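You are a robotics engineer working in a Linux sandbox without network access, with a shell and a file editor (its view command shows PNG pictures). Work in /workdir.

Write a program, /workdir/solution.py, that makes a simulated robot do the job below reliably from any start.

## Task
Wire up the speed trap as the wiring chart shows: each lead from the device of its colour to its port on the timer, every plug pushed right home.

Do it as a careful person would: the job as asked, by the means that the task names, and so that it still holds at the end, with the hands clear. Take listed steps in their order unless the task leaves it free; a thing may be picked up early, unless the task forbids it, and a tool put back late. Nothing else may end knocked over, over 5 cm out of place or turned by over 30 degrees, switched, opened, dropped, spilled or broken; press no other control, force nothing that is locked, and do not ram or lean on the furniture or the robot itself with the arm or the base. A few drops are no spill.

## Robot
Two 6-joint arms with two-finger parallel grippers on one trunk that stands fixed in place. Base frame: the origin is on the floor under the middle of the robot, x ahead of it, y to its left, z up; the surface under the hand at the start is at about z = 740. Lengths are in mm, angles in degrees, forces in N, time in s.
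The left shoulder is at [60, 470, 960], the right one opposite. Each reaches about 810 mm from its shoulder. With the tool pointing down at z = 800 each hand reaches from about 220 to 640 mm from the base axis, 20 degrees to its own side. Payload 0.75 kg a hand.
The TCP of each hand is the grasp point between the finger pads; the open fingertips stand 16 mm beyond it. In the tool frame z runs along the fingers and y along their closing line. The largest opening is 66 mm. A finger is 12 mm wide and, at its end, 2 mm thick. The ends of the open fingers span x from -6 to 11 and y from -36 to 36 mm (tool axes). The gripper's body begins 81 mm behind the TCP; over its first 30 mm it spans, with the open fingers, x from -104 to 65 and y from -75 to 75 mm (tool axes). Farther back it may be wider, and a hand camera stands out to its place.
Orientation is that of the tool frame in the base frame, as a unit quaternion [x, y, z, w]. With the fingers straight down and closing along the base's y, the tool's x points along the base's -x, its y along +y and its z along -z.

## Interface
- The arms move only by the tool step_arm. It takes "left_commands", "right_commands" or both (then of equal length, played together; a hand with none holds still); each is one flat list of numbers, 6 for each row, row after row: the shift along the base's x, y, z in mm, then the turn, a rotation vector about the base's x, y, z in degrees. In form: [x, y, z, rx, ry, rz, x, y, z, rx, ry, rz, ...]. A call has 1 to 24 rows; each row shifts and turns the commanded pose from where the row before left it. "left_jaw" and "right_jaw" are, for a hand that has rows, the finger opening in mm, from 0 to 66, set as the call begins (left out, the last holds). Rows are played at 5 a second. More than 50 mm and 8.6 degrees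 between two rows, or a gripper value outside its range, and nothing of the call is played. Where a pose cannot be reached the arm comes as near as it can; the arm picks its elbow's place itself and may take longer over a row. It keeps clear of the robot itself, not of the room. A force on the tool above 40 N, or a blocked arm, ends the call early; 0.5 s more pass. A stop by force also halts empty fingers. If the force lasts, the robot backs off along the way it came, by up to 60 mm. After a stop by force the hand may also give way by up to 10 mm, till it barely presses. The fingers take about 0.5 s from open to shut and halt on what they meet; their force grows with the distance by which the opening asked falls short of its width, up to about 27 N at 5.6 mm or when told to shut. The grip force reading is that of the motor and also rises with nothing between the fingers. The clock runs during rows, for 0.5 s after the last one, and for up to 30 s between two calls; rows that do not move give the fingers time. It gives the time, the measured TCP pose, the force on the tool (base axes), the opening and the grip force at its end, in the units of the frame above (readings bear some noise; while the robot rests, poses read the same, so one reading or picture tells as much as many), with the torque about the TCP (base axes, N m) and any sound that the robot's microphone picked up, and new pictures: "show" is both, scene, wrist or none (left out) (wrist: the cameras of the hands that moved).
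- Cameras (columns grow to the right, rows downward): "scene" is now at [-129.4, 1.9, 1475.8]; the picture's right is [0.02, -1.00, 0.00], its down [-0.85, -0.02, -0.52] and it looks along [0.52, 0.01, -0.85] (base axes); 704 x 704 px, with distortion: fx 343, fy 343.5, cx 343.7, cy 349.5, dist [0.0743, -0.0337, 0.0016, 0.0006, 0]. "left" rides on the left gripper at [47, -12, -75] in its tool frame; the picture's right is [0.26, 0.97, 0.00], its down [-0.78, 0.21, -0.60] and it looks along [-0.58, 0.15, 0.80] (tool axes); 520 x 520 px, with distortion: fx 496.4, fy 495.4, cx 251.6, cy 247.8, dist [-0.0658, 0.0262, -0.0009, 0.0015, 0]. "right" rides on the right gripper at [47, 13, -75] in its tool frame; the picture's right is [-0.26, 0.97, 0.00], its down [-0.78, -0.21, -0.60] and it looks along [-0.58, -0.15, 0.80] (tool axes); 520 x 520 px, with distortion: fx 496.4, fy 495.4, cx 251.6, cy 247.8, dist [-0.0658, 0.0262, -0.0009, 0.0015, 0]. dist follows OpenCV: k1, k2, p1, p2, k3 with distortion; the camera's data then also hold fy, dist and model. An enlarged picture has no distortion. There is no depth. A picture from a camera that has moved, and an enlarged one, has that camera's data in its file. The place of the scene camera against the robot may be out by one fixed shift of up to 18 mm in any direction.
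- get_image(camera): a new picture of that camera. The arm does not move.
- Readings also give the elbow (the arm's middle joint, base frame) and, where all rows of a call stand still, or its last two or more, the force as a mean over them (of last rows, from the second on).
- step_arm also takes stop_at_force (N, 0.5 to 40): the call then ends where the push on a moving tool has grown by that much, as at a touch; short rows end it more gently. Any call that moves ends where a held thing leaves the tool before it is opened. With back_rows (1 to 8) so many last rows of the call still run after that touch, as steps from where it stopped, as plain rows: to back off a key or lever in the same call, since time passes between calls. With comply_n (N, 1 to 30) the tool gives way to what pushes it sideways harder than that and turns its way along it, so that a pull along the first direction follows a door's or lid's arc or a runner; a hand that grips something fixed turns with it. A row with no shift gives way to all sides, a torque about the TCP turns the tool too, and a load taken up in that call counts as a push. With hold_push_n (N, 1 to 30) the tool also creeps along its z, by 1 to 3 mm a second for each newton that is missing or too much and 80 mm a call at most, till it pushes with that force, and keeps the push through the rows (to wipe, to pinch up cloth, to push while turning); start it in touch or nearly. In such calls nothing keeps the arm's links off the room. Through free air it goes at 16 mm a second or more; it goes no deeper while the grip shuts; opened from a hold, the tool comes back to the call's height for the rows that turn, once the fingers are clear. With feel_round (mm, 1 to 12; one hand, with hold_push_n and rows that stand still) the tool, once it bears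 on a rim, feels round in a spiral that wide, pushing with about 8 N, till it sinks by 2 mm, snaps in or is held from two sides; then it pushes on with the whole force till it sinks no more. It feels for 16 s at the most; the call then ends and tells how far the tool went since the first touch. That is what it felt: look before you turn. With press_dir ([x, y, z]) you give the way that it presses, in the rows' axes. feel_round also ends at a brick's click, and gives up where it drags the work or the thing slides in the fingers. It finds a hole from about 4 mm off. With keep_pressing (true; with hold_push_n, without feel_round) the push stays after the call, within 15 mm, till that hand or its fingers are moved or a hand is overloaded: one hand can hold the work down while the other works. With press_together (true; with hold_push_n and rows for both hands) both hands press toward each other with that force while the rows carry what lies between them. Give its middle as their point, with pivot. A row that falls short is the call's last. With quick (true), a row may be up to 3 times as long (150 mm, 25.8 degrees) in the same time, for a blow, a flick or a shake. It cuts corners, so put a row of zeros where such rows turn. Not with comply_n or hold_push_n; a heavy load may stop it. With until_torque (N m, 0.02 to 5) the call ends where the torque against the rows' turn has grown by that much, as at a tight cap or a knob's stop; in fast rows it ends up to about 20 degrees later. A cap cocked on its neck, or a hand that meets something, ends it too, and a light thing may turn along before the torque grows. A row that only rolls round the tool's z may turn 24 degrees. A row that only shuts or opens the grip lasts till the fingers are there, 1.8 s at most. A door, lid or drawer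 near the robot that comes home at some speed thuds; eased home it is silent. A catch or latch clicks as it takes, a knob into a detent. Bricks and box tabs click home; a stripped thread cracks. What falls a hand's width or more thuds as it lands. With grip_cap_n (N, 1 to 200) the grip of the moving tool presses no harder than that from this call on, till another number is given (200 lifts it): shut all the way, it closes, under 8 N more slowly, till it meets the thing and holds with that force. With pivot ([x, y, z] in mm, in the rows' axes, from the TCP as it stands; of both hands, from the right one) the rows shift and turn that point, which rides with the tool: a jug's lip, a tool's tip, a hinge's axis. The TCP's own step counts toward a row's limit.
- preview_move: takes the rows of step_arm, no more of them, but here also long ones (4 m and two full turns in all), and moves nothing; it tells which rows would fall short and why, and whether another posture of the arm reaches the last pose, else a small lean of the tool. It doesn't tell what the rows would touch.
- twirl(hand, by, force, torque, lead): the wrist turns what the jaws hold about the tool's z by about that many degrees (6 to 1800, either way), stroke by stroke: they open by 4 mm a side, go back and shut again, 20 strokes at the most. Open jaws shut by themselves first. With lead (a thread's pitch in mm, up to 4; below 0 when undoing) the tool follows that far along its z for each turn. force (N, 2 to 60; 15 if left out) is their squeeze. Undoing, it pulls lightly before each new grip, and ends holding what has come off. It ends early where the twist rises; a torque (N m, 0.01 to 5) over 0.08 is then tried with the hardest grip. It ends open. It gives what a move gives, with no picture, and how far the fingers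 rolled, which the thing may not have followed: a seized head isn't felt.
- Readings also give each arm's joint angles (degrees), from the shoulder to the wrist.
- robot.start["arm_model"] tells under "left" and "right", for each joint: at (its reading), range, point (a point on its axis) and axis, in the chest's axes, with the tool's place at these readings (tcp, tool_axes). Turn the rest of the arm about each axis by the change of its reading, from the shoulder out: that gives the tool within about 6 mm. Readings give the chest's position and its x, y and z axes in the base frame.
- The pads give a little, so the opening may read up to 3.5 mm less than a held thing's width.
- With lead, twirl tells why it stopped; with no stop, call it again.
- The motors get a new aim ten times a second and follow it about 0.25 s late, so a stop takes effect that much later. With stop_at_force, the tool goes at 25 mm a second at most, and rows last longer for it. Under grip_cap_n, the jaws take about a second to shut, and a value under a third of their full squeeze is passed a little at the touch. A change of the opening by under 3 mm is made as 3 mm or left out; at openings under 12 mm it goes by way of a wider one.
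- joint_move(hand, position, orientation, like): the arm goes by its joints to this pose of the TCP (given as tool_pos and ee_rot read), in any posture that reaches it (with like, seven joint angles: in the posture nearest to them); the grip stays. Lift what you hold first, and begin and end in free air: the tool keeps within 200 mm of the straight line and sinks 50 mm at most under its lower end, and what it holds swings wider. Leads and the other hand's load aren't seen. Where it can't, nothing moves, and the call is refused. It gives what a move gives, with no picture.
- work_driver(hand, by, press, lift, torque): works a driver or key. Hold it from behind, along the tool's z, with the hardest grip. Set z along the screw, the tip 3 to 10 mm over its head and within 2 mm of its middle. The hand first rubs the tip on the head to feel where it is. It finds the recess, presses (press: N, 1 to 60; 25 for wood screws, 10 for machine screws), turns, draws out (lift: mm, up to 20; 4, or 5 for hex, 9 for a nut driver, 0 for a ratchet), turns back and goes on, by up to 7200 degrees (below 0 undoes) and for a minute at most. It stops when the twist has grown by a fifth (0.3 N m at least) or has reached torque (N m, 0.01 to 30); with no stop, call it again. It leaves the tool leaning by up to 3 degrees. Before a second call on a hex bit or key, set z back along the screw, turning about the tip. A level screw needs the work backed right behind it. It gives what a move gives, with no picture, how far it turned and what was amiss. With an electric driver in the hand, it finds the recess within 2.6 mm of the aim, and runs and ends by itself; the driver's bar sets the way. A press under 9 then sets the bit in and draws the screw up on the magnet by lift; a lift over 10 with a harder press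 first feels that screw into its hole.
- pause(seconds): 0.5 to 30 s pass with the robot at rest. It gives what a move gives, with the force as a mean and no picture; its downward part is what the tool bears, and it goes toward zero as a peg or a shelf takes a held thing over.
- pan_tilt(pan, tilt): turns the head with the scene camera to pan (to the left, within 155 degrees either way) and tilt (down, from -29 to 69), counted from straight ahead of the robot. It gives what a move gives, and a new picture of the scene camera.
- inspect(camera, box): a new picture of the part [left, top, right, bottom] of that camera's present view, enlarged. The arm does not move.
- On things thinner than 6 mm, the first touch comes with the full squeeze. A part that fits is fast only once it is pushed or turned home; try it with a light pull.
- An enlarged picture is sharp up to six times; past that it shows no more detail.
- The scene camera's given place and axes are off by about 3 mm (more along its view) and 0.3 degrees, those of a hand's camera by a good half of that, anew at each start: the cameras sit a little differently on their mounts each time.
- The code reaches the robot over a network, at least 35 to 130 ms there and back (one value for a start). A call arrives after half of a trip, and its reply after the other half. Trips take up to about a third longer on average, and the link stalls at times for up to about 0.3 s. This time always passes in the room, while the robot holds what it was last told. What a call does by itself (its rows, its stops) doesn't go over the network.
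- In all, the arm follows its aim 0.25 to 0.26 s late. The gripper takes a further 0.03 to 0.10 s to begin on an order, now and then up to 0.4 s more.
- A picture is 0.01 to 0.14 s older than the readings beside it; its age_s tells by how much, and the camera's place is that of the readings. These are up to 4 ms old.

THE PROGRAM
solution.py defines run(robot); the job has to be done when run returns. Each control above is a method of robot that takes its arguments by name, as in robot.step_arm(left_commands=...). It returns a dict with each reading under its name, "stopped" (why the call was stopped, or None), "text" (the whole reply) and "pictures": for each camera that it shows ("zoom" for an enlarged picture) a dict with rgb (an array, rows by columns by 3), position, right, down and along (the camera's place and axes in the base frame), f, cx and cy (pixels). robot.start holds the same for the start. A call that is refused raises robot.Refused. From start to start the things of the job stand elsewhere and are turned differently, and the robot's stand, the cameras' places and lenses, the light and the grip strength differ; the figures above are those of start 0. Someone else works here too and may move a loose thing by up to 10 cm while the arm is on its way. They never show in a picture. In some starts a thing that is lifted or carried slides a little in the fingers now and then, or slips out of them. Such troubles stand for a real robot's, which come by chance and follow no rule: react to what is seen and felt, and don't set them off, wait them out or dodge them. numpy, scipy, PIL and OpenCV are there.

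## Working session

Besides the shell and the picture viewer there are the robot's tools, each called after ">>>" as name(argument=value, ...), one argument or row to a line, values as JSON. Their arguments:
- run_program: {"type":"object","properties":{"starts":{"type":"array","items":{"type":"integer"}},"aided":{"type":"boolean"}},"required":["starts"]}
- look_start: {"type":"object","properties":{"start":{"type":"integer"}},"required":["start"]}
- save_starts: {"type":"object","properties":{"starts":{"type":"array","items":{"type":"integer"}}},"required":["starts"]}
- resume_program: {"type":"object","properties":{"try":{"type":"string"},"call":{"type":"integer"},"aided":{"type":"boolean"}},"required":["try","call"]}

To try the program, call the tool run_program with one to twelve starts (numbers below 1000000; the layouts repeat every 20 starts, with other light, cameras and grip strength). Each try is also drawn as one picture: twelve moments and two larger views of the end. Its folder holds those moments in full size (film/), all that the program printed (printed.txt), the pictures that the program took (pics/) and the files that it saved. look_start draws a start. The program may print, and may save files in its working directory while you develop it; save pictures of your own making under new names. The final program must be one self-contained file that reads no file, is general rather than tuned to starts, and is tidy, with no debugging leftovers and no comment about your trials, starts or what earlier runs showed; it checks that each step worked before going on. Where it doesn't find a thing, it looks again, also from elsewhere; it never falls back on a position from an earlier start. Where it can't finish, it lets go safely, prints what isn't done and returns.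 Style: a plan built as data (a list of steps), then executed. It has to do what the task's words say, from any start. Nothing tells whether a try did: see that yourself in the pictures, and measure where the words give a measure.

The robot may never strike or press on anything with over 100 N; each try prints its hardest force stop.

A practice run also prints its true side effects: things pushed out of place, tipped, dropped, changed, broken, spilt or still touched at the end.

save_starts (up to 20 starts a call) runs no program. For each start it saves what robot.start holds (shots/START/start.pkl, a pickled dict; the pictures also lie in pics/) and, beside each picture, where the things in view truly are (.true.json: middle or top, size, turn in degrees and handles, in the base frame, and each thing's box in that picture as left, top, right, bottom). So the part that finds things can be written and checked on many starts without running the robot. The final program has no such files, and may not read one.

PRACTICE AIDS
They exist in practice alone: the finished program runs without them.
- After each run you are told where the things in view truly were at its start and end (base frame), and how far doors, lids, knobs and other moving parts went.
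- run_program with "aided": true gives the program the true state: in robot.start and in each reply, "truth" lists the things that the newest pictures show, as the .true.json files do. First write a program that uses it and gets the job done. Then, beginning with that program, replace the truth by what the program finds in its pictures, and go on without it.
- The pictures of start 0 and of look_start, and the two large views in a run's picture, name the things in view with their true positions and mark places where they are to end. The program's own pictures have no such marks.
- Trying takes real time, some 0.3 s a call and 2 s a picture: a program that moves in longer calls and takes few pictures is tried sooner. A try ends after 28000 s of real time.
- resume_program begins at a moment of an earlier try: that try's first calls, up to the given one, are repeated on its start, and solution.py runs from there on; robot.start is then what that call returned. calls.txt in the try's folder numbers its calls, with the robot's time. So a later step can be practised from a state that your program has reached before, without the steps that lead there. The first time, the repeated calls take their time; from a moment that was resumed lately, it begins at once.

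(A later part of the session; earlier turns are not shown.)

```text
                                                                                                                                                                                                                                                                                                                                                                                                                                                                                                                                                                                                                                                                                                                                                                                                                                                                                                                                                                                                                                                                                                                                                                                                                                                                                                                                                                                                                                                                                                                                                                                                                                                                                                                                                                                                                                                                                                                                                                                                                                                                                                                                                                                                                                                                                                                                                                                                                           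                                                                                                                                                               end t=770

start 2064: the program ran to its end; ended at 717 s after 484 calls; force stops 1, the hardest at 40 N; side effects: none; picture: runs/033_start2064/film.png
truly, at the start (base frame, mm): white lead middle [302.0, 183.0, 742.0]; white plug middle [412.0, 234.0, 746.0], turned -74.0 degrees; white plug middle [418.0, 188.0, 746.0], turned -77.0 degrees; green lead middle [291.0, 46.0, 742.0]; green plug middle [413.0, 48.0, 746.0], turned -100.0 degrees; green plug middle [405.0, 3.0, 746.0], turned -100.0 degrees; yellow lead middle [326.0, 399.0, 742.0]; yellow plug middle [445.0, 373.0, 746.0], turned -113.0 degrees; yellow plug middle [427.0, 331.0, 746.0], turned -113.0 degrees; blue lead middle [294.0, -86.0, 742.0]; blue plug middle [412.0, -66.0, 746.0], turned -92.0 degrees; blue plug middle [410.0, -112.0, 746.0], turned -92.0 degrees; red lead middle [276.0, 76.0, 746.0]; red plug middle [383.0, 127.0, 746.0], turned 119.0 degrees; red plug middle [393.0, 77.0, 746.0], turned 87.0 degrees
truly, at the end (base frame, mm): white lead middle [391.0, 270.0, 759.0]; white plug middle [491.0, 385.0, 776.0], turned -90.0 degrees; white plug middle [491.0, 181.0, 776.0], turned -90.0 degrees; green lead middle [379.0, 186.0, 757.0]; green plug middle [493.0, 251.0, 776.0], turned -90.0 degrees; green plug middle [493.0, 139.0, 776.0], turned -90.0 degrees; yellow lead middle [394.0, 226.0, 759.0]; yellow plug middle [493.0, 319.0, 776.0], turned -90.0 degrees; yellow plug middle [493.0, 97.0, 776.0], turned -91.0 degrees; blue lead middle [386.0, -47.0, 759.0]; blue plug middle [491.0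, 55.0, 776.0], turned -90.0 degrees; blue plug middle [490.0, -149.0, 776.0], turned -90.0 degrees; red lead middle [429.0, 49.0, 765.0]; red plug middle [493.0, 13.0, 776.0], turned 90.0 degrees; red plug middle [492.0, -57.0, 776.0], turned 89.0 degrees; red t-shirt middle [683.0, -349.0, 772.0], its own corners (two of the hem, then the upper outer ends) [[604.0, -354.0, 741.0], [676.0, -344.0, 741.0], [732.0, -447.0, 741.0], [628.0, -272.0, 741.0]], the middle of its top edge [766.0, -371.0, 745.0], 20% lying open
                                                                                                                                                                                                                                                                                                                                                                                                                                                                                                                                                                                                                                                                                                                                                                                                                                                                                                                                                                                                                                                                                                                                                                                                                                                                                                                                                                                                                                                                                                                                                                                                                                                                                                                                                                                                                                                                                                                                                   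                                                                                                                                                                                                                                                                                                                                                                                                                                                                                                                                                                                                                                       end t=717

start 2085: the program ran to its end; ended at 796 s after 514 calls; force stops 0; side effects: none; picture: runs/033_start2085/film.png
truly, at the start (base frame, mm): white lead middle [296.0, 209.0, 742.0]; white plug middle [415.0, 196.0, 746.0], turned -107.0 degrees; white plug middle [401.0, 152.0, 746.0], turned -107.0 degrees; green lead middle [325.0, -2.0, 742.0]; green plug middle [446.0, -2.0, 746.0], turned -101.0 degrees; green plug middle [437.0, -48.0, 746.0], turned -101.0 degrees; yellow lead middle [345.0, 367.0, 742.0]; yellow plug middle [458.0, 323.0, 746.0], turned -123.0 degrees; yellow plug middle [433.0, 284.0, 746.0], turned -123.0 degrees; blue lead middle [333.0, -218.0, 742.0]; blue plug middle [423.0, -141.0, 746.0], turned -61.0 degrees; blue plug middle [446.0, -182.0, 746.0], turned -61.0 degrees; red lead middle [328.0, 108.0, 742.0]; red plug middle [448.0, 87.0, 746.0], turned -111.0 degrees; red plug middle [432.0, 43.0, 746.0], turned -111.0 degrees
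truly, at the end (base frame, mm): white lead middle [390.0, 219.0, 761.0]; white plug middle [491.0, 335.0, 776.0], turned -89.0 degrees; white plug middle [491.0, 131.0, 777.0], turned -90.0 degrees; green lead middle [377.0, 148.0, 760.0]; green plug middle [493.0, 201.0, 776.0], turned -90.0 degrees; green plug middle [493.0, 89.0, 776.0], turned -90.0 degrees; yellow lead middle [391.0, 173.0, 761.0]; yellow plug middle [493.0, 269.0, 776.0], turned -90.0 degrees; yellow plug middle [493.0, 47.0, 776.0], turned -90.0 degrees; blue lead middle [385.0, -98.0, 762.0]; blue plug middle [490.0, 5.0, 776.0], turned -90.0 degrees; blue plug middle [491.0, -199.0, 776.0], turned -90.0 degrees; red lead middle [376.0, -76.0, 757.0]; red plug middle [493.0, -37.0, 776.0], turned -90.0 degrees; red plug middle [493.0, -107.0, 776.0], turned -90.0 degrees; red t-shirt middle [683.0, -399.0, 772.0], its own corners (two of the hem, then the upper outer ends) [[604.0, -404.0, 741.0], [676.0, -394.0, 741.0], [732.0, -497.0, 741.0], [628.0, -322.0, 741.0]], the middle of its top edge [766.0, -421.0, 745.0], 20% lying open
                                                                                                                                                                                                                                                                                                                                                                                                                                                                                                                                                                                                                                                                                                                                                                                                                                                                                                                                                                                                                                                                                                                                                                                                                                                                                                                      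                                                                                                                                                                                                                                                                                                                                                                                                                                                                                                                                                                                                                                                                                                                                                                                                                                                                                                                                                                                                                                                                                                                                                                                                                                                                    end t=796

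start 2106: the program ran to its end; ended at 735 s after 479 calls; force stops 0; side effects: none; picture: runs/033_start2106/film.png
truly, at the start (base frame, mm): white lead middle [294.0, 199.0, 742.0]; white plug middle [412.0, 210.0, 746.0], turned -96.0 degrees; white plug middle [407.0, 164.0, 746.0], turned -96.0 degrees; green lead middle [309.0, -23.0, 742.0]; green plug middle [429.0, -36.0, 746.0], turned -107.0 degrees; green plug middle [416.0, -80.0, 746.0], turned -107.0 degrees; yellow lead middle [326.0, 318.0, 742.0]; yellow plug middle [447.0, 331.0, 746.0], turned -95.0 degrees; yellow plug middle [443.0, 285.0, 746.0], turned -95.0 degrees; blue lead middle [328.0, -194.0, 742.0]; blue plug middle [440.0, -154.0, 746.0], turned -82.0 degrees; blue plug middle [447.0, -199.0, 746.0], turned -82.0 degrees; red lead middle [312.0, 85.0, 742.0]; red plug middle [432.0, 68.0, 746.0], turned -109.0 degrees; red plug middle [417.0, 24.0, 746.0], turned -109.0 degrees
truly, at the end (base frame, mm): white lead middle [396.0, 217.0, 759.0]; white plug middle [490.0, 335.0, 776.0], turned -89.0 degrees; white plug middle [491.0, 131.0, 776.0], turned -90.0 degrees; green lead middle [377.0, 144.0, 757.0]; green plug middle [493.0, 201.0, 776.0], turned -90.0 degrees; green plug middle [493.0, 89.0, 776.0], turned -90.0 degrees; yellow lead middle [389.0, 164.0, 761.0]; yellow plug middle [493.0, 269.0, 776.0], turned -90.0 degrees; yellow plug middle [493.0, 47.0, 776.0], turned -90.0 degrees; blue lead middle [385.0, -98.0, 762.0]; blue plug middle [490.0, 5.0, 776.0], turned -90.0 degrees; blue plug middle [491.0, -199.0, 776.0], turned -90.0 degrees; red lead middle [376.0, -76.0, 758.0]; red plug middle [493.0, -37.0, 776.0], turned -90.0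 degrees; red plug middle [493.0, -107.0, 776.0], turned -90.0 degrees; red t-shirt middle [683.0, -399.0, 772.0], its own corners (two of the hem, then the upper outer ends) [[604.0, -404.0, 741.0], [676.0, -394.0, 741.0], [732.0, -497.0, 741.0], [628.0, -322.0, 741.0]], the middle of its top edge [766.0, -421.0, 745.0], 20% lying open
                                                                                                                                                                                                                                                                                                                                                                                                                                                                                                                                                                                                                                                                                                                                                                                                                                                                                                                                                                                                                                                                                                                                                                                                                                                                                                                                                                                                                                                                                                                                                                                                                                                                                                                                                                                                                                                                                                                                                                                                                                                                                                                                             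                                                                                                                                                                                                                                                                                                                                                                                                                                             end t=734

start 2128: the program ran to its end; ended at 861 s after 549 calls; force stops 0; side effects: none; picture: runs/033_start2128/film.png
truly, at the start (base frame, mm): white lead middle [271.0, 156.0, 743.0]; white plug middle [387.0, 194.0, 746.0], turned -83.0 degrees; white plug middle [386.0, 151.0, 747.0], turned -75.0 degrees; green lead middle [272.0, -79.0, 742.0]; green plug middle [374.0, -14.0, 746.0], turned -68.0 degrees; green plug middle [391.0, -57.0, 746.0], turned -68.0 degrees; yellow lead middle [306.0, 285.0, 742.0]; yellow plug middle [426.0, 302.0, 746.0], turned -93.0 degrees; yellow plug middle [424.0, 256.0, 746.0], turned -93.0 degrees; blue lead middle [322.0, -221.0, 742.0]; blue plug middle [412.0, -143.0, 746.0], turned -60.0 degrees; blue plug middle [435.0, -183.0, 746.0], turned -60.0 degrees; red lead middle [337.0, 116.0, 743.0]; red plug middle [458.0, 97.0, 746.0], turned -109.0 degrees; red plug middle [442.0, 56.0, 746.0], turned -109.0 degrees
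truly, at the end (base frame, mm): white lead middle [390.0, 214.0, 760.0]; white plug middle [491.0, 335.0, 776.0], turned -90.0 degrees; white plug middle [491.0, 131.0, 776.0], turned -90.0 degrees; green lead middle [377.0, 148.0, 760.0]; green plug middle [493.0, 201.0, 776.0], turned -90.0 degrees; green plug middle [493.0, 89.0, 776.0], turned -90.0 degrees; yellow lead middle [393.0, 170.0, 760.0]; yellow plug middle [493.0, 269.0, 776.0], turned -90.0 degrees; yellow plug middle [493.0, 47.0, 776.0], turned -91.0 degrees; blue lead middle [385.0, -98.0, 761.0]; blue plug middle [490.0, 5.0, 776.0], turned -90.0 degrees; blue plug middle [491.0, -199.0, 776.0], turned -90.0 degrees; red lead middle [375.0, -69.0, 757.0]; red plug middle [493.0, -37.0, 776.0], turned -90.0 degrees; red plug middle [493.0, -107.0, 776.0], turned -90.0 degrees; red t-shirt middle [683.0, -398.0, 772.0], its own corners (two of the hem, then the upper outer ends) [[604.0, -403.0, 741.0], [676.0, -394.0, 741.0], [733.0, -497.0, 741.0], [628.0, -322.0, 741.0]], the middle of its top edge [767.0, -420.0, 745.0], 20% lying open
                                                                                                                                                                                                                                                                                                                                                                                                                                                                                                                                                                                                                                                                                                                                                                                                                                                                                                                                                                                                                                                                                                                                                                                                                                                                                                                      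                                                                                                                                                                                                                                                                                                                                                                                                                                                                                                                                                                                                                                                                                                                                                                                                                                                                                                                                                                                                                                                                                                                                                                                                                                                                    end t=861

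start 2149: the program ran to its end; ended at 784 s after 501 calls; force stops 0; side effects: none; picture: runs/033_start2149/film.png
truly, at the start (base frame, mm): white lead middle [281.0, 216.0, 742.0]; white plug middle [393.0, 256.0, 746.0], turned -81.0 degrees; white plug middle [400.0, 210.0, 746.0], turned -82.0 degrees; green lead middle [272.0, -10.0, 742.0]; green plug middle [387.0, 31.0, 746.0], turned -82.0 degrees; green plug middle [393.0, -15.0, 746.0], turned -82.0 degrees; yellow lead middle [298.0, 331.0, 742.0]; yellow plug middle [419.0, 338.0, 746.0], turned -98.0 degrees; yellow plug middle [413.0, 292.0, 746.0], turned -98.0 degrees; blue lead middle [287.0, -150.0, 742.0]; blue plug middle [402.0, -119.0, 746.0], turned -86.0 degrees; blue plug middle [405.0, -164.0, 746.0], turned -86.0 degrees; red lead middle [334.0, 111.0, 742.0]; red plug middle [452.0, 140.0, 746.0], turned -87.0 degrees; red plug middle [455.0, 94.0, 746.0], turned -87.0 degrees
truly, at the end (base frame, mm): white lead middle [390.0, 264.0, 760.0]; white plug middle [490.0, 385.0, 776.0], turned -88.0 degrees; white plug middle [491.0, 181.0, 776.0], turned -90.0 degrees; green lead middle [377.0, 198.0, 760.0]; green plug middle [493.0, 251.0, 776.0], turned -90.0 degrees; green plug middle [493.0, 139.0, 776.0], turned -90.0 degrees; yellow lead middle [392.0, 219.0, 760.0]; yellow plug middle [493.0, 319.0, 776.0], turned -90.0 degrees; yellow plug middle [493.0, 97.0, 776.0], turned -90.0 degrees; blue lead middle [385.0, -47.0, 762.0]; blue plug middle [490.0, 55.0, 776.0], turned -90.0 degrees; blue plug middle [491.0, -149.0, 776.0], turned -90.0 degrees; red lead middle [375.0, -16.0, 758.0]; red plug middle [493.0, 13.0, 776.0], turned -90.0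 degrees; red plug middle [492.0, -57.0, 776.0], turned -91.0 degrees; red t-shirt middle [683.0, -348.0, 772.0], its own corners (two of the hem, then the upper outer ends) [[604.0, -353.0, 741.0], [676.0, -344.0, 741.0], [733.0, -447.0, 741.0], [628.0, -272.0, 741.0]], the middle of its top edge [767.0, -370.0, 745.0], 20% lying open
                                                                                                                                                                                                                                                                                                                                                                                                                                                                                                                                                                                                                                                                                                                                                                                                                                                                                                                                                                                                                                                                                                                                                                                                                                                                                                                                                                                                                                                                                                                                                                                                                                                                                                                                                                                                                                                                                                                                                                                                                                                                                                                                              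                                                                                                                                                                                                                                                                                                                                                                                                                                            end t=784

start 2171: the program ran to its end; ended at 734 s after 479 calls; force stops 0; side effects: none; picture: runs/033_start2171/film.png
truly, at the start (base frame, mm): white lead middle [285.0, 179.0, 742.0]; white plug middle [386.0, 242.0, 746.0], turned -69.0 degrees; white plug middle [403.0, 199.0, 746.0], turned -69.0 degrees; green lead middle [273.0, -34.0, 743.0]; green plug middle [368.0, 46.0, 747.0], turned -53.0 degrees; green plug middle [390.0, -7.0, 746.0], turned -66.0 degrees; yellow lead middle [293.0, 359.0, 742.0]; yellow plug middle [412.0, 385.0, 746.0], turned -89.0 degrees; yellow plug middle [413.0, 339.0, 746.0], turned -89.0 degrees; blue lead middle [300.0, -121.0, 742.0]; blue plug middle [417.0, -100.0, 746.0], turned -91.0 degrees; blue plug middle [416.0, -146.0, 746.0], turned -91.0 degrees; red lead middle [336.0, 42.0, 742.0]; red plug middle [446.0, 94.0, 746.0], turned -71.0 degrees; red plug middle [456.0, 51.0, 746.0], turned -74.0 degrees
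truly, at the end (base frame, mm): white lead middle [390.0, 270.0, 761.0]; white plug middle [490.0, 385.0, 777.0], turned -89.0 degrees; white plug middle [491.0, 181.0, 776.0], turned -90.0 degrees; green lead middle [377.0, 198.0, 761.0]; green plug middle [493.0, 251.0, 776.0], turned -90.0 degrees; green plug middle [493.0, 139.0, 776.0], turned -90.0 degrees; yellow lead middle [391.0, 223.0, 761.0]; yellow plug middle [493.0, 319.0, 776.0], turned -90.0 degrees; yellow plug middle [493.0, 97.0, 776.0], turned -91.0 degrees; blue lead middle [385.0, -47.0, 762.0]; blue plug middle [490.0, 55.0, 776.0], turned -90.0 degrees; blue plug middle [491.0, -149.0, 776.0], turned -90.0 degrees; red lead middle [375.0, -25.0, 758.0]; red plug middle [493.0, 13.0, 776.0], turned -90.0 degrees; red plug middle [493.0, -57.0, 776.0], turned -90.0 degrees; red t-shirt middle [683.0, -348.0, 772.0], its own corners (two of the hem, then the upper outer ends) [[604.0, -353.0, 741.0], [676.0, -344.0, 741.0], [733.0, -447.0, 741.0], [628.0, -272.0, 741.0]], the middle of its top edge [767.0, -370.0, 745.0], 20% lying open
                                                                                                                                                                                                                                                                                                                                                                                                                                                                                                                                                                                                                                                                                                                                                                                                                                                                                                                                                                                                                                                                                                                                                                                                                                                                                                                      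                                                                                                                                                                                                                                                                                                                                                                                                                                                                                                                                                                                                                                                                                                                                                                                                                                                                                                                                                                                                                                                                                                                                                                                                                                                                    end t=734

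start 2195: the program ran to its end; ended at 941 s after 588 calls; force stops 0; side effects: none; picture: runs/033_start2195/film.png
truly, at the start (base frame, mm): white lead middle [343.0, 194.0, 742.0]; white plug middle [462.0, 207.0, 746.0], turned -95.0 degrees; white plug middle [458.0, 162.0, 746.0], turned -95.0 degrees; green lead middle [267.0, -88.0, 742.0]; green plug middle [366.0, -17.0, 746.0], turned -66.0 degrees; green plug middle [385.0, -59.0, 746.0], turned -66.0 degrees; yellow lead middle [296.0, 288.0, 742.0]; yellow plug middle [416.0, 299.0, 746.0], turned -96.0 degrees; yellow plug middle [412.0, 253.0, 746.0], turned -96.0 degrees; blue lead middle [276.0, -224.0, 742.0]; blue plug middle [372.0, -154.0, 746.0], turned -65.0 degrees; blue plug middle [391.0, -196.0, 746.0], turned -65.0 degrees; red lead middle [339.0, 23.0, 742.0]; red plug middle [455.0, 31.0, 746.0], turned -88.0 degrees; red plug middle [457.0, -15.0, 746.0], turned -88.0 degrees
truly, at the end (base frame, mm): white lead middle [390.0, 220.0, 759.0]; white plug middle [491.0, 335.0, 776.0], turned -90.0 degrees; white plug middle [491.0, 131.0, 776.0], turned -90.0 degrees; green lead middle [380.0, 135.0, 756.0]; green plug middle [493.0, 201.0, 776.0], turned -90.0 degrees; green plug middle [493.0, 89.0, 776.0], turned -88.0 degrees; yellow lead middle [396.0, 177.0, 758.0]; yellow plug middle [493.0, 269.0, 776.0], turned -90.0 degrees; yellow plug middle [493.0, 48.0, 776.0], turned -91.0 degrees; blue lead middle [386.0, -97.0, 760.0]; blue plug middle [490.0, 5.0, 776.0], turned -90.0 degrees; blue plug middle [491.0, -199.0, 776.0], turned -90.0 degrees; red lead middle [428.0, -5.0, 766.0]; red plug middle [493.0, -37.0, 776.0], turned -90.0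 degrees; red plug middle [493.0, -106.0, 776.0], turned -91.0 degrees; red t-shirt middle [683.0, -398.0, 772.0], its own corners (two of the hem, then the upper outer ends) [[604.0, -403.0, 741.0], [676.0, -394.0, 741.0], [733.0, -497.0, 741.0], [628.0, -322.0, 741.0]], the middle of its top edge [767.0, -420.0, 745.0], 20% lying open
                                                                                                                                                                                                                                                                                                                                                                                                                                                                                                                                                                                                                                                                                                                                                                                                                                                                                                                                                                                                                                                                                                                                                                                                                                                                                                                                                                                                                                                                                                                                                                                                                                                                                                                                                                                                                                                                                                                                                                                                                                                                                                                                             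                                                                                                                                                                                                                                                                                                                                                                                                                                             end t=941

start 2216: the program ran to its end; ended at 814 s after 507 calls; force stops 0; side effects: none; picture: runs/033_start2216/film.png
truly, at the start (base frame, mm): white lead middle [277.0, 102.0, 742.0]; white plug middle [382.0, 160.0, 746.0], turned -72.0 degrees; white plug middle [395.0, 116.0, 746.0], turned -72.0 degrees; green lead middle [315.0, -16.0, 742.0]; green plug middle [433.0, -24.0, 746.0], turned -110.0 degrees; green plug middle [423.0, -80.0, 746.0], turned -109.0 degrees; yellow lead middle [303.0, 262.0, 742.0]; yellow plug middle [405.0, 328.0, 746.0], turned -68.0 degrees; yellow plug middle [422.0, 285.0, 746.0], turned -68.0 degrees; blue lead middle [271.0, -201.0, 742.0]; blue plug middle [370.0, -135.0, 746.0], turned -67.0 degrees; blue plug middle [388.0, -177.0, 746.0], turned -67.0 degrees; red lead middle [268.0, 54.0, 745.0]; red plug middle [390.0, 68.0, 747.0], turned 103.0 degrees; red plug middle [375.0, 30.0, 746.0], turned 66.0 degrees
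truly, at the end (base frame, mm): white lead middle [390.0, 219.0, 761.0]; white plug middle [491.0, 335.0, 776.0], turned -89.0 degrees; white plug middle [491.0, 131.0, 776.0], turned -89.0 degrees; green lead middle [377.0, 149.0, 757.0]; green plug middle [493.0, 201.0, 776.0], turned -90.0 degrees; green plug middle [493.0, 89.0, 776.0], turned -90.0 degrees; yellow lead middle [391.0, 173.0, 762.0]; yellow plug middle [493.0, 269.0, 776.0], turned -90.0 degrees; yellow plug middle [493.0, 47.0, 776.0], turned -91.0 degrees; blue lead middle [385.0, -98.0, 764.0]; blue plug middle [490.0, 5.0, 776.0], turned -90.0 degrees; blue plug middle [490.0, -199.0, 776.0], turned -90.0 degrees; red lead middle [381.0, -78.0, 761.0]; red plug middle [493.0, -37.0, 776.0], turned 90.0 degrees; red plug middle [493.0, -107.0, 776.0], turned 90.0 degrees; red t-shirt middle [683.0, -399.0, 772.0], its own corners (two of the hem, then the upper outer ends) [[604.0, -404.0, 741.0], [676.0, -394.0, 741.0], [732.0, -497.0, 741.0], [628.0, -322.0, 741.0]], the middle of its top edge [766.0, -421.0, 745.0], 20% lying open
                                                                                                                                                                                                                                                                                                                                                                                                                                                                                                                                                                                                                                                                                                                                                                                                                                                                                                                                                                                                                                                                                                                                                                                                                                                                                                                        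                                                                                                                                                                                                                                                                                                                                                                                                                                                                                                                                                                                                                                                                                                                                                                                                                                                                                                                                                                                                                                                                                                                                                                                                                                                                  end t=814
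```

```bash
cd /workdir && ls runs | tail -15 && cat build.sh && wc -l src/*.py && cat tmp/lg.sh
```

```text
029_start526
030_start526
031_start526
032_start526
033_start2000
033_start2021
033_start2043
033_start2064
033_start2085
033_start2106
033_start2128
033_start2149
033_start2171
033_start2195
033_start2216
#!/bin/bash
# build.sh [clean]: dev/core.py always; solution.py with the trace unless "clean"
cd /workdir; cat src/*.py > dev/core.py
if [ "$1" = clean ]; then cp dev/core.py solution.py; else cat dev/core.py dev/trace.py > solution.py; fi
  104 src/a_head.py
   89 src/b_view.py
  177 src/c_panel.py
   90 src/d_locate.py
  163 src/e_plug.py
  280 src/f_arm.py
  254 src/g_table.py
  203 src/h_hand.py
  124 src/i_order.py
  437 src/j_job.py
   60 src/k_run.py
 1981 total
#!/bin/bash
grep -E "MOVE|Setback|ORDER|SEARCH|PUT BACK|PULL|Not done|All ten|!!|AGAIN|SHOVED| gap |Error|Trace|sound|end t" $1/printed.txt | sed 's/  */ /g' | cut -c1-${2:-150}
```

```bash
cd /workdir && for s in 2021 2064; do echo "=== $s"; grep -n -i -E "!! |RESYNC|LEAD|force on the tool|40 N" runs/033_start$s/printed.txt | cut -c1-260 | head -30; done
```

```text
=== 2021
188: 617.2   measure d040 n 1 q [0.66, 0.59] sup [0.61 0.72 0.72 0.74 0.77 0.6 ] moved [ 0.11 -0.03  0.04  0.26  0.21  0.25] tip [-11.91   0.68  -2.  ] [0.52 0.18 0.04] anch [ 0.04 -0.25  0.04] [0.55 0.02 0.53]
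222: 740.6   !! LEAD left 1.9802004088994138 4.219037365994764
224: 743.3   !! LEAD left -2.1370507183094603 -0.02408019569109554
315:1018.1   !! stopped left stopped in row 8 (left hand): the force on the tool passed its limit at 40 N (the readings are from after the  [ 3.1 -3.5 -0.5]
324:Setback in 'plug the blue lead into timer OUT': no hand can take the blue plug
327:Setback in 'plug the blue lead into timer OUT': no hand can take the blue plug
330:Setback in 'plug the blue lead into timer OUT': no hand can take the blue plug
333:Setback in 'plug the blue lead into timer OUT': no hand can take the blue plug
=== 2064
30:  94.3   !! stopped left stopped in row 5 (left hand): the arm was blocked; the commanded pose is now the measured one [ 1.2 -0.7  0.9]
39: 109.8   !! stopped left stopped in row 2 (left hand): the force on the tool passed its limit at 40 N (the readings are from after the  [ 6.7 -8.7  3. ]
213: 601.7   measure d040 n 1 q [0.74, 0.63] sup [0.74 0.65 0.76 0.7  0.71 0.88] moved [-0.51 -0.79 -1.57  0.82 -0.23  0.01] tip [-19.45  -0.07  -1.51] [0.88 0.06 0.  ] anch [-0.31 -0.61 -0.4 ] [-0.15 -0.22  0.24]
```

```bash
cd /workdir && sed -n 205,232p runs/033_start2021/printed.txt | sed 's/  */ /g' | cut -c1-250; echo ....; sed -n 296,345p runs/033_start2021/printed.txt | sed 's/  */ /g' | cut -c1-250; echo; echo ==== 2064;  sed -n 18,48p runs/033_start2064/printed.txt | sed 's/  */ /g' | cut -c1-250
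```

```text
 690.1 approach (-7, -4, -1.5) [-1.92 -1.72 1.58] [-0. 0.04 -0.08] [-4. 4.8 1.1]
 691.9 approach (3,) [ 0.38 -1.76 0.97] [-0.04 0.08 -0.13] [-7.4 6.7 2.3]
 693.6 push 3 [ 0.85 -1.69 0.62] [-0.04 -0.2 -0.22] [-5.7 0. 4.6] 16.9
 695.4 push 6 [ 2.34 -0.81 0.97] [ 0.3 -0.3 -0.63] [-6.5 0.8 -0.2] 16.9
 697.1 push 8 [ 2.77 -0.5 0.65] [ 0.4 -0.29 -0.6 ] [-11.7 5.4 -0.4] 16.9
 698.9 push 11 [ 4.08 -0.46 0.81] [ 0.13 -0.4 -0.09] [-12.7 2.2 -0.4] 16.9
 700.8 push 14 [ 4.72 -0.03 0.83] [ 0.46 -0.46 -0.49] [-18.3 4.6 -0.2] 16.9
 702.6 heard snap
 702.6 push 17 [9.01 0.09 1.13] [ 0.44 -0.81 -0.85] [-12.2 -3.4 -4.4] 16.9
 704.3 push 19 [ 9.22 -0.08 0.9 ] [ 0.59 -0.4 -0.54] [-25.8 7.2 0.7] 16.9
 704.3 letgo [ 9.22 -0.08 0.9 ] [-25.8 7.2 0.7] 16.9
 716.4 SURVEY d044 home 7 tDC IN:-0.5/0.77 POWER:-0.3/0.80 START:-0.4/0.49 tOUT:-0.1/0.64 DISPLAY:-0.3/0.56 tFINISH:0.1/0.77 FINISH:-0.2/0.48 | g0.57 y0.76 y0.71
 716.4 MOVE relay green timer START left tilt 18 roll 0.0 (-178 -166 -95) grip 13/0 (6.5, 2.8) cost 9.8 burden 23.1 drag (-196 -207 -60)
 724.9 learn 0 [-0.48 -0.19 0.42 1.75 -0.59 -2.38 1.72 -5.96 0.24]
 724.9 hover d045 moved [1.28 0.41 2.05]
 731.4 down [ 0.55 0.16 0.88 -0.23 -0.27 0.38] [ 1.7 -1.1 3.3]
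 734.1 width 10.7
 740.6 !! LEAD left 1.9802004088994138 4.219037365994764
 740.6 down [21.27 9.21 -0.34 0.11 -0.81 1.67] [ 3.7 11.7 7.4]
 743.3 !! LEAD left -2.1370507183094603 -0.02408019569109554
 747.1 SURVEY d046 home 5 tDC IN:-0.5/0.78 POWER:-0.3/0.80 START:-0.4/0.49 tOUT:None/0.04 DISPLAY:1.3/0.52 tFINISH:-0.4/0.78 FINISH:0.5/0.48 | g0.71 y0.76 y0.70
 747.1 MOVE relay green timer START left tilt 18 roll 0.0 (-191 -186 -99) grip 34/0 (6.5, 2.8) cost 13.5 burden 6.4 drag (-190 -225 -75)
 756.8 learn 0 [-0.48 -0.19 0.42 1.75 -0.59 -2.38 1.72 -5.96 0.24]
 756.8 hover d047 moved [-1.54 -1.65 -0.58]
 762.9 down [ 0.39 -0.3 2.48 -0.11 -0.04 0.23] [-0.1 -1.1 1.6]
 765.5 width 10.6
 771.5 down [10.33 4.5 -0.08 -0.04 -0.35 0.78] [-1.6 11.5 7.8]
 777.8 SURVEY d048 home 5 tDC IN:-0.5/0.79 POWER:-0.3/0.79 START:-0.4/0.49 tOUT:None/0.03 DISPLAY:2.0/0.53 tFINISH:-0.4/0.77 FINISH:0.5/0.49 | g0.69 y0.77 y0.72
....
 970.3 approach (-7, -4, -1.5) [-2.52 -0.39 2.41] [-0.12 -0.1 -0.02] [-3.5 4.7 1.3]
 972.2 approach (3,) [ 1.04 -1.43 0.32] [0.07 0.06 0.06] [-6.8 5.8 1.9]
 974.0 push 3 [2.97 0.17 0.04] [ 0.12 0.03 -0.32] [-3.4 1.2 1.6] 10.7
 975.9 push 6 [4.18 0.19 0.33] [ 0.18 -0.36 -0.53] [-6.5 -1.2 0. ] 10.7
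 977.3 push 8 [7.62 0.48 0.86] [ 0.37 -0.43 -0.75] [-10.6 3.8 -2. ] 10.7
 979.1 push 11 [9.16 0.39 0.85] [ 0.75 -0.3 -0.48] [-16.6 4.4 -0.2] 10.7
 981.0 push 14 [11.64 0.12 1.13] [ 0.52 -0.59 -0.21] [-13.4 1.7 -0.4] 10.7
 982.8 heard snap
 982.8 push 17 [14.38 -0.02 1.13] [ 0.33 -0.58 -0.33] [-20.3 2.4 1.6] 10.7
 984.5 push 19 [15.26 0.06 0.63] [ 0.45 -0.4 -0.29] [-26.1 6.7 0.1] 10.7
 984.5 letgo [15.26 0.06 0.63] [-26.1 6.7 0.1] 10.7
 996.4 SURVEY d062 home 8 tDC IN:-0.5/0.79 POWER:-0.3/0.80 tSTART:-0.3/0.79 START:-0.1/0.50 tRESET:-0.6/0.74 RESET:-0.4/0.52 tOUT:3.5/0.60 DISPLAY:None/0.03 tFINISH:-0.4/0.76 FINISH:-0.1/0.49 | 
1001.5 learn 3 [-0.47 -0.22 0.44 1.74 -0.59 -2.38 1.74 -5.98 -0.03]
1005.2 learn 5 [-0.07 0.08 -0.24 -0.08 -1.5 -0.75 -6.02 -7.44 -0.62]
1005.2 gap d063 2.7 timer OUT [[0.51 0.58 0. ]
 [0.8 0.83 0.76]]
1005.2 PUSH AGAIN (25, 18.0, np.float64(2.656928736304643))
1012.6 heard pop
1016.0 push 6.4 [21.21 12.26 1.72] [ 0.67 -0.75 0.52] [-16.7 10.1 5.3] 0.0
1018.1 !! stopped left stopped in row 8 (left hand): the force on the tool passed its limit at 40 N (the readings are from after the [ 3.1 -3.5 -0.5]
1018.1 push 12.0 [20.65 10.41 -0.14] [1.7 0.07 0.13] [ 3.1 -3.5 -0.5] 0.0
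1018.1 SHOVED [20.65 10.41 -0.14] [ 3.1 -3.5 -0.5] 0.0
1018.1 letgo [20.65 10.41 -0.14] [ 3.1 -3.5 -0.5] 0.0
1023.1 learn 4 [-0.46 -0.23 0.46 1.75 -0.6 -2.38 1.86 -5.97 0.04]
1024.8 learn 4 [-0.08 0.07 -0.22 -0.08 -1.51 -0.75 -6. -7.4 -0.62]
1024.8 gap d064 None timer OUT [[0.07 0.01 0.47]
 [0.03 0.03 0.18]]
1031.7 SURVEY d065 home 8 tDC IN:-0.5/0.79 POWER:-0.3/0.81 tSTART:0.2/0.79 START:-0.1/0.50 tRESET:-0.6/0.76 RESET:-0.3/0.51 tOUT:None/0.07 DISPLAY:None/0.03 tFINISH:0.2/0.76 FINISH:-0.2/0.49 | b0.49
Setback in 'plug the blue lead into timer OUT': no hand can take the blue plug
1031.7 WITHDRAW
1031.7 SURVEY d066 home 8 tDC IN:-0.5/0.79 POWER:-0.3/0.81 tSTART:-0.3/0.79 START:-0.2/0.50 tRESET:-0.6/0.75 RESET:-0.3/0.51 DISPLAY:None/0.02 tFINISH:-0.4/0.76 FINISH:0.5/0.49 | b0.49
Setback in 'plug the blue lead into timer OUT': no hand can take the blue plug
1031.7 WITHDRAW
1031.7 SURVEY d067 home 8 tDC IN:-0.5/0.79 POWER:-0.3/0.81 tSTART:-0.3/0.79 START:-0.1/0.50 tRESET:-0.6/0.75 RESET:-0.3/0.51 DISPLAY:None/0.02 tFINISH:-0.4/0.74 FINISH:0.5/0.48 | b0.49
Setback in 'plug the blue lead into timer OUT': no hand can take the blue plug
1031.7 WITHDRAW
1031.7 SURVEY d068 home 8 tDC IN:-0.5/0.78 POWER:-0.3/0.81 tSTART:-0.3/0.79 START:-0.1/0.50 tRESET:-0.6/0.76 RESET:-0.3/0.52 DISPLAY:None/0.03 tFINISH:-0.4/0.75 FINISH:0.5/0.49 | b0.49
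Setback in 'plug the blue lead into timer OUT': no hand can take the blue plug
1031.7 WITHDRAW
1031.7 SURVEY d069 home 8 tDC IN:-0.5/0.78 POWER:-0.3/0.81 tSTART:0.2/0.79 START:-0.1/0.50 tRESET:-0.6/0.76 RESET:-0.3/0.51 DISPLAY:None/0.02 tFINISH:0.2/0.74 FINISH:-0.2/0.48 | b0.49
1047.2 learn 1 [-0.08 0.07 -0.22 -0.08 -1.51 -0.75 -6. -7.4 -0.62]
1051.1 learn 2 [-0.46 -0.24 0.47 1.76 -0.6 -2.38 1.87 -5.98 0.01]
1051.1 gap d070 None DISPLAY [[0.05 0.1 0. ]
 [0.52 0.53 0. ]]
1055.0 PULL OUT (18, None)
1066.0 heard pop
1066.0 pulled [-26.9 2.9 -2.42] [ 4.6 5.6 -2.4]
1066.0 PUT BACK
1072.9 down [ 3.36 -4.87 -0.68 -0.43 -0.1 -0.25] [-1.6 -1.3 1.7]
1078.0 SURVEY d071 home 8 tDC IN:-0.5/0.79 POWER:-0.3/0.81 tSTART:-0.1/0.79 START:-0.2/0.50 tRESET:-0.7/0.78 RESET:-0.3/0.51 tFINISH:-0.4/0.76 FINISH:-0.2/0.49 | b0.70 b0.76

==== 2064
 71.7 approach (-21, -18) [-19.45 -0.57 1.68] [-20.31 -0.06 -0.17] [-5.1 4.8 0.4]
 71.7 measure d005 n 1 q [0.62, 0.59] sup [0.54 0.48 0. 0.78 0.92 0.85] moved [ 1.45 -0.19 -1.6 0.07 -1.22 0.51] tip [-18.01 -0.64 0.38] [-20.23 -1.36 0.12] anch [-0.18 0.12 -0.35] [0.43 0.1 0.54]
 74.7 approach (-14, -11) [-11.25 -1.03 0.82] [-19.86 0.14 -0.23] [-5.2 6.5 0. ]
 74.7 measure d006 n 1 q [0.62, 0.58] sup [0.54 0.45 0. 0.81 0.93 0.88] moved [ 0.05 0.38 -0.29 0.09 -0.05 0.23] tip [-11.2 -0.59 0.55] [-19.77 0.06 -0.01] anch [-0.21 0.38 -0.46] [0.6 0.32 1.03]
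 79.6 approach (-7, -4, -1.5) [-1.73 -0.48 0.57] [-20.03 0.03 -0.01] [-5.9 7.9 0.4]
 81.3 approach (3,) [ 1.47 -1.14 -0.9 ] [-19.8 0.38 0.13] [-8.7 9.2 2.1]
 83.1 push 3 [ 1.8 -1.54 -2.18] [-19.97 0.05 0.01] [-1.5 -3.2 2.5] 10.8
 85.1 push 6 [ 4.31 -0.51 -2.52] [-19.58 -0.62 -0.9 ] [-5.4 -0.7 -1.3] 10.8
 86.8 push 8 [ 4.6 -0.39 -3.07] [-19.66 -0.7 -0.95] [-9.3 1.3 -4.3] 10.8
 88.8 push 11 [8.27 1.98 2.13] [-19.66 -0.26 0.16] [-14.2 6.3 -3.2] 10.8
 91.0 push 14 [8.86 1. 2.37] [-19.63 -0.17 -0.21] [-21.3 9.7 1.2] 10.8
 93.0 push 17 [9.76 0.45 1.85] [-19.68 -0.04 0.16] [-26.4 11.8 1.7] 10.8
 94.3 !! stopped left stopped in row 5 (left hand): the arm was blocked; the commanded pose is now the measured one [ 1.2 -0.7 0.9]
 94.3 push 19 [12.27 0.38 0.91] [-19.75 -0.4 -0.09] [ 1.2 -0.7 0.9] 10.8
 97.7 push 6.4 [12.05 0.24 0.35] [-20.38 1.8 0.47] [-16.2 13. -1.5] 10.8
 100.5 heard snap
 100.5 push 12.0 [15.81 0. -0.7 ] [-20.58 0.36 0.49] [-11.8 -0.3 -1.6] 10.8
 103.0 push 16.0 [16.28 0.43 0.01] [-19.73 0.33 0.02] [-26.8 13. -3.5] 10.8
 105.6 text ['t: 105.6', "left joints allow a turn about the tool's z of: [220.0, -120.0]", 'stops so far: 1']
 105.6 SHOVED [22.77 -0.18 -1.04] [-31. 18.8 -0.8] 10.8
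 105.6 letgo [22.77 -0.18 -1.04] [-31. 18.8 -0.8] 10.8
 109.8 !! stopped left stopped in row 2 (left hand): the force on the tool passed its limit at 40 N (the readings are from after the [ 6.7 -8.7 3. ]
 117.7 SURVEY d007 home 1 FINISH:0.4/0.54 | w0.84 w0.80 g0.72 g0.75 y0.76 y0.79 b0.69 b0.66 r0.73
 117.7 MOVE shift green timer START left tilt 18 roll 0.0 (-89 -96 -10) grip 18/0 (6.5, 6.5) cost 0.0 burden 0.0 to (-52 -117 -15)
 126.8 learn 6 [ 1.13 0.21 -0.3 -3.74 0.88 0.04 -3.63 0.18 2.89]
 126.8 hover d008 moved [ 0.58 0.01 -0.19]
 133.3 down [-0.6 -0.26 -0.19 -0.1 -0.09 0.04] [-0.3 2.5 2.2]
 135.8 width 10.8
 140.3 down [ 2.52 -3.54 3.42 -0.76 -0.67 -0.06] [-0.8 1.9 0.1]
 146.0 SURVEY d009 home 1 FINISH:0.4/0.56 | w0.84 w0.80 g0.73 g0.73 y0.77 y0.79 b0.69 b0.64 r0.71
 146.0 MOVE plug red timer FINISH left tilt 18 roll 0 (-115 20 82) grip 18/0 (6.5, 6.5) cost 0.0 burden 0.0 
```

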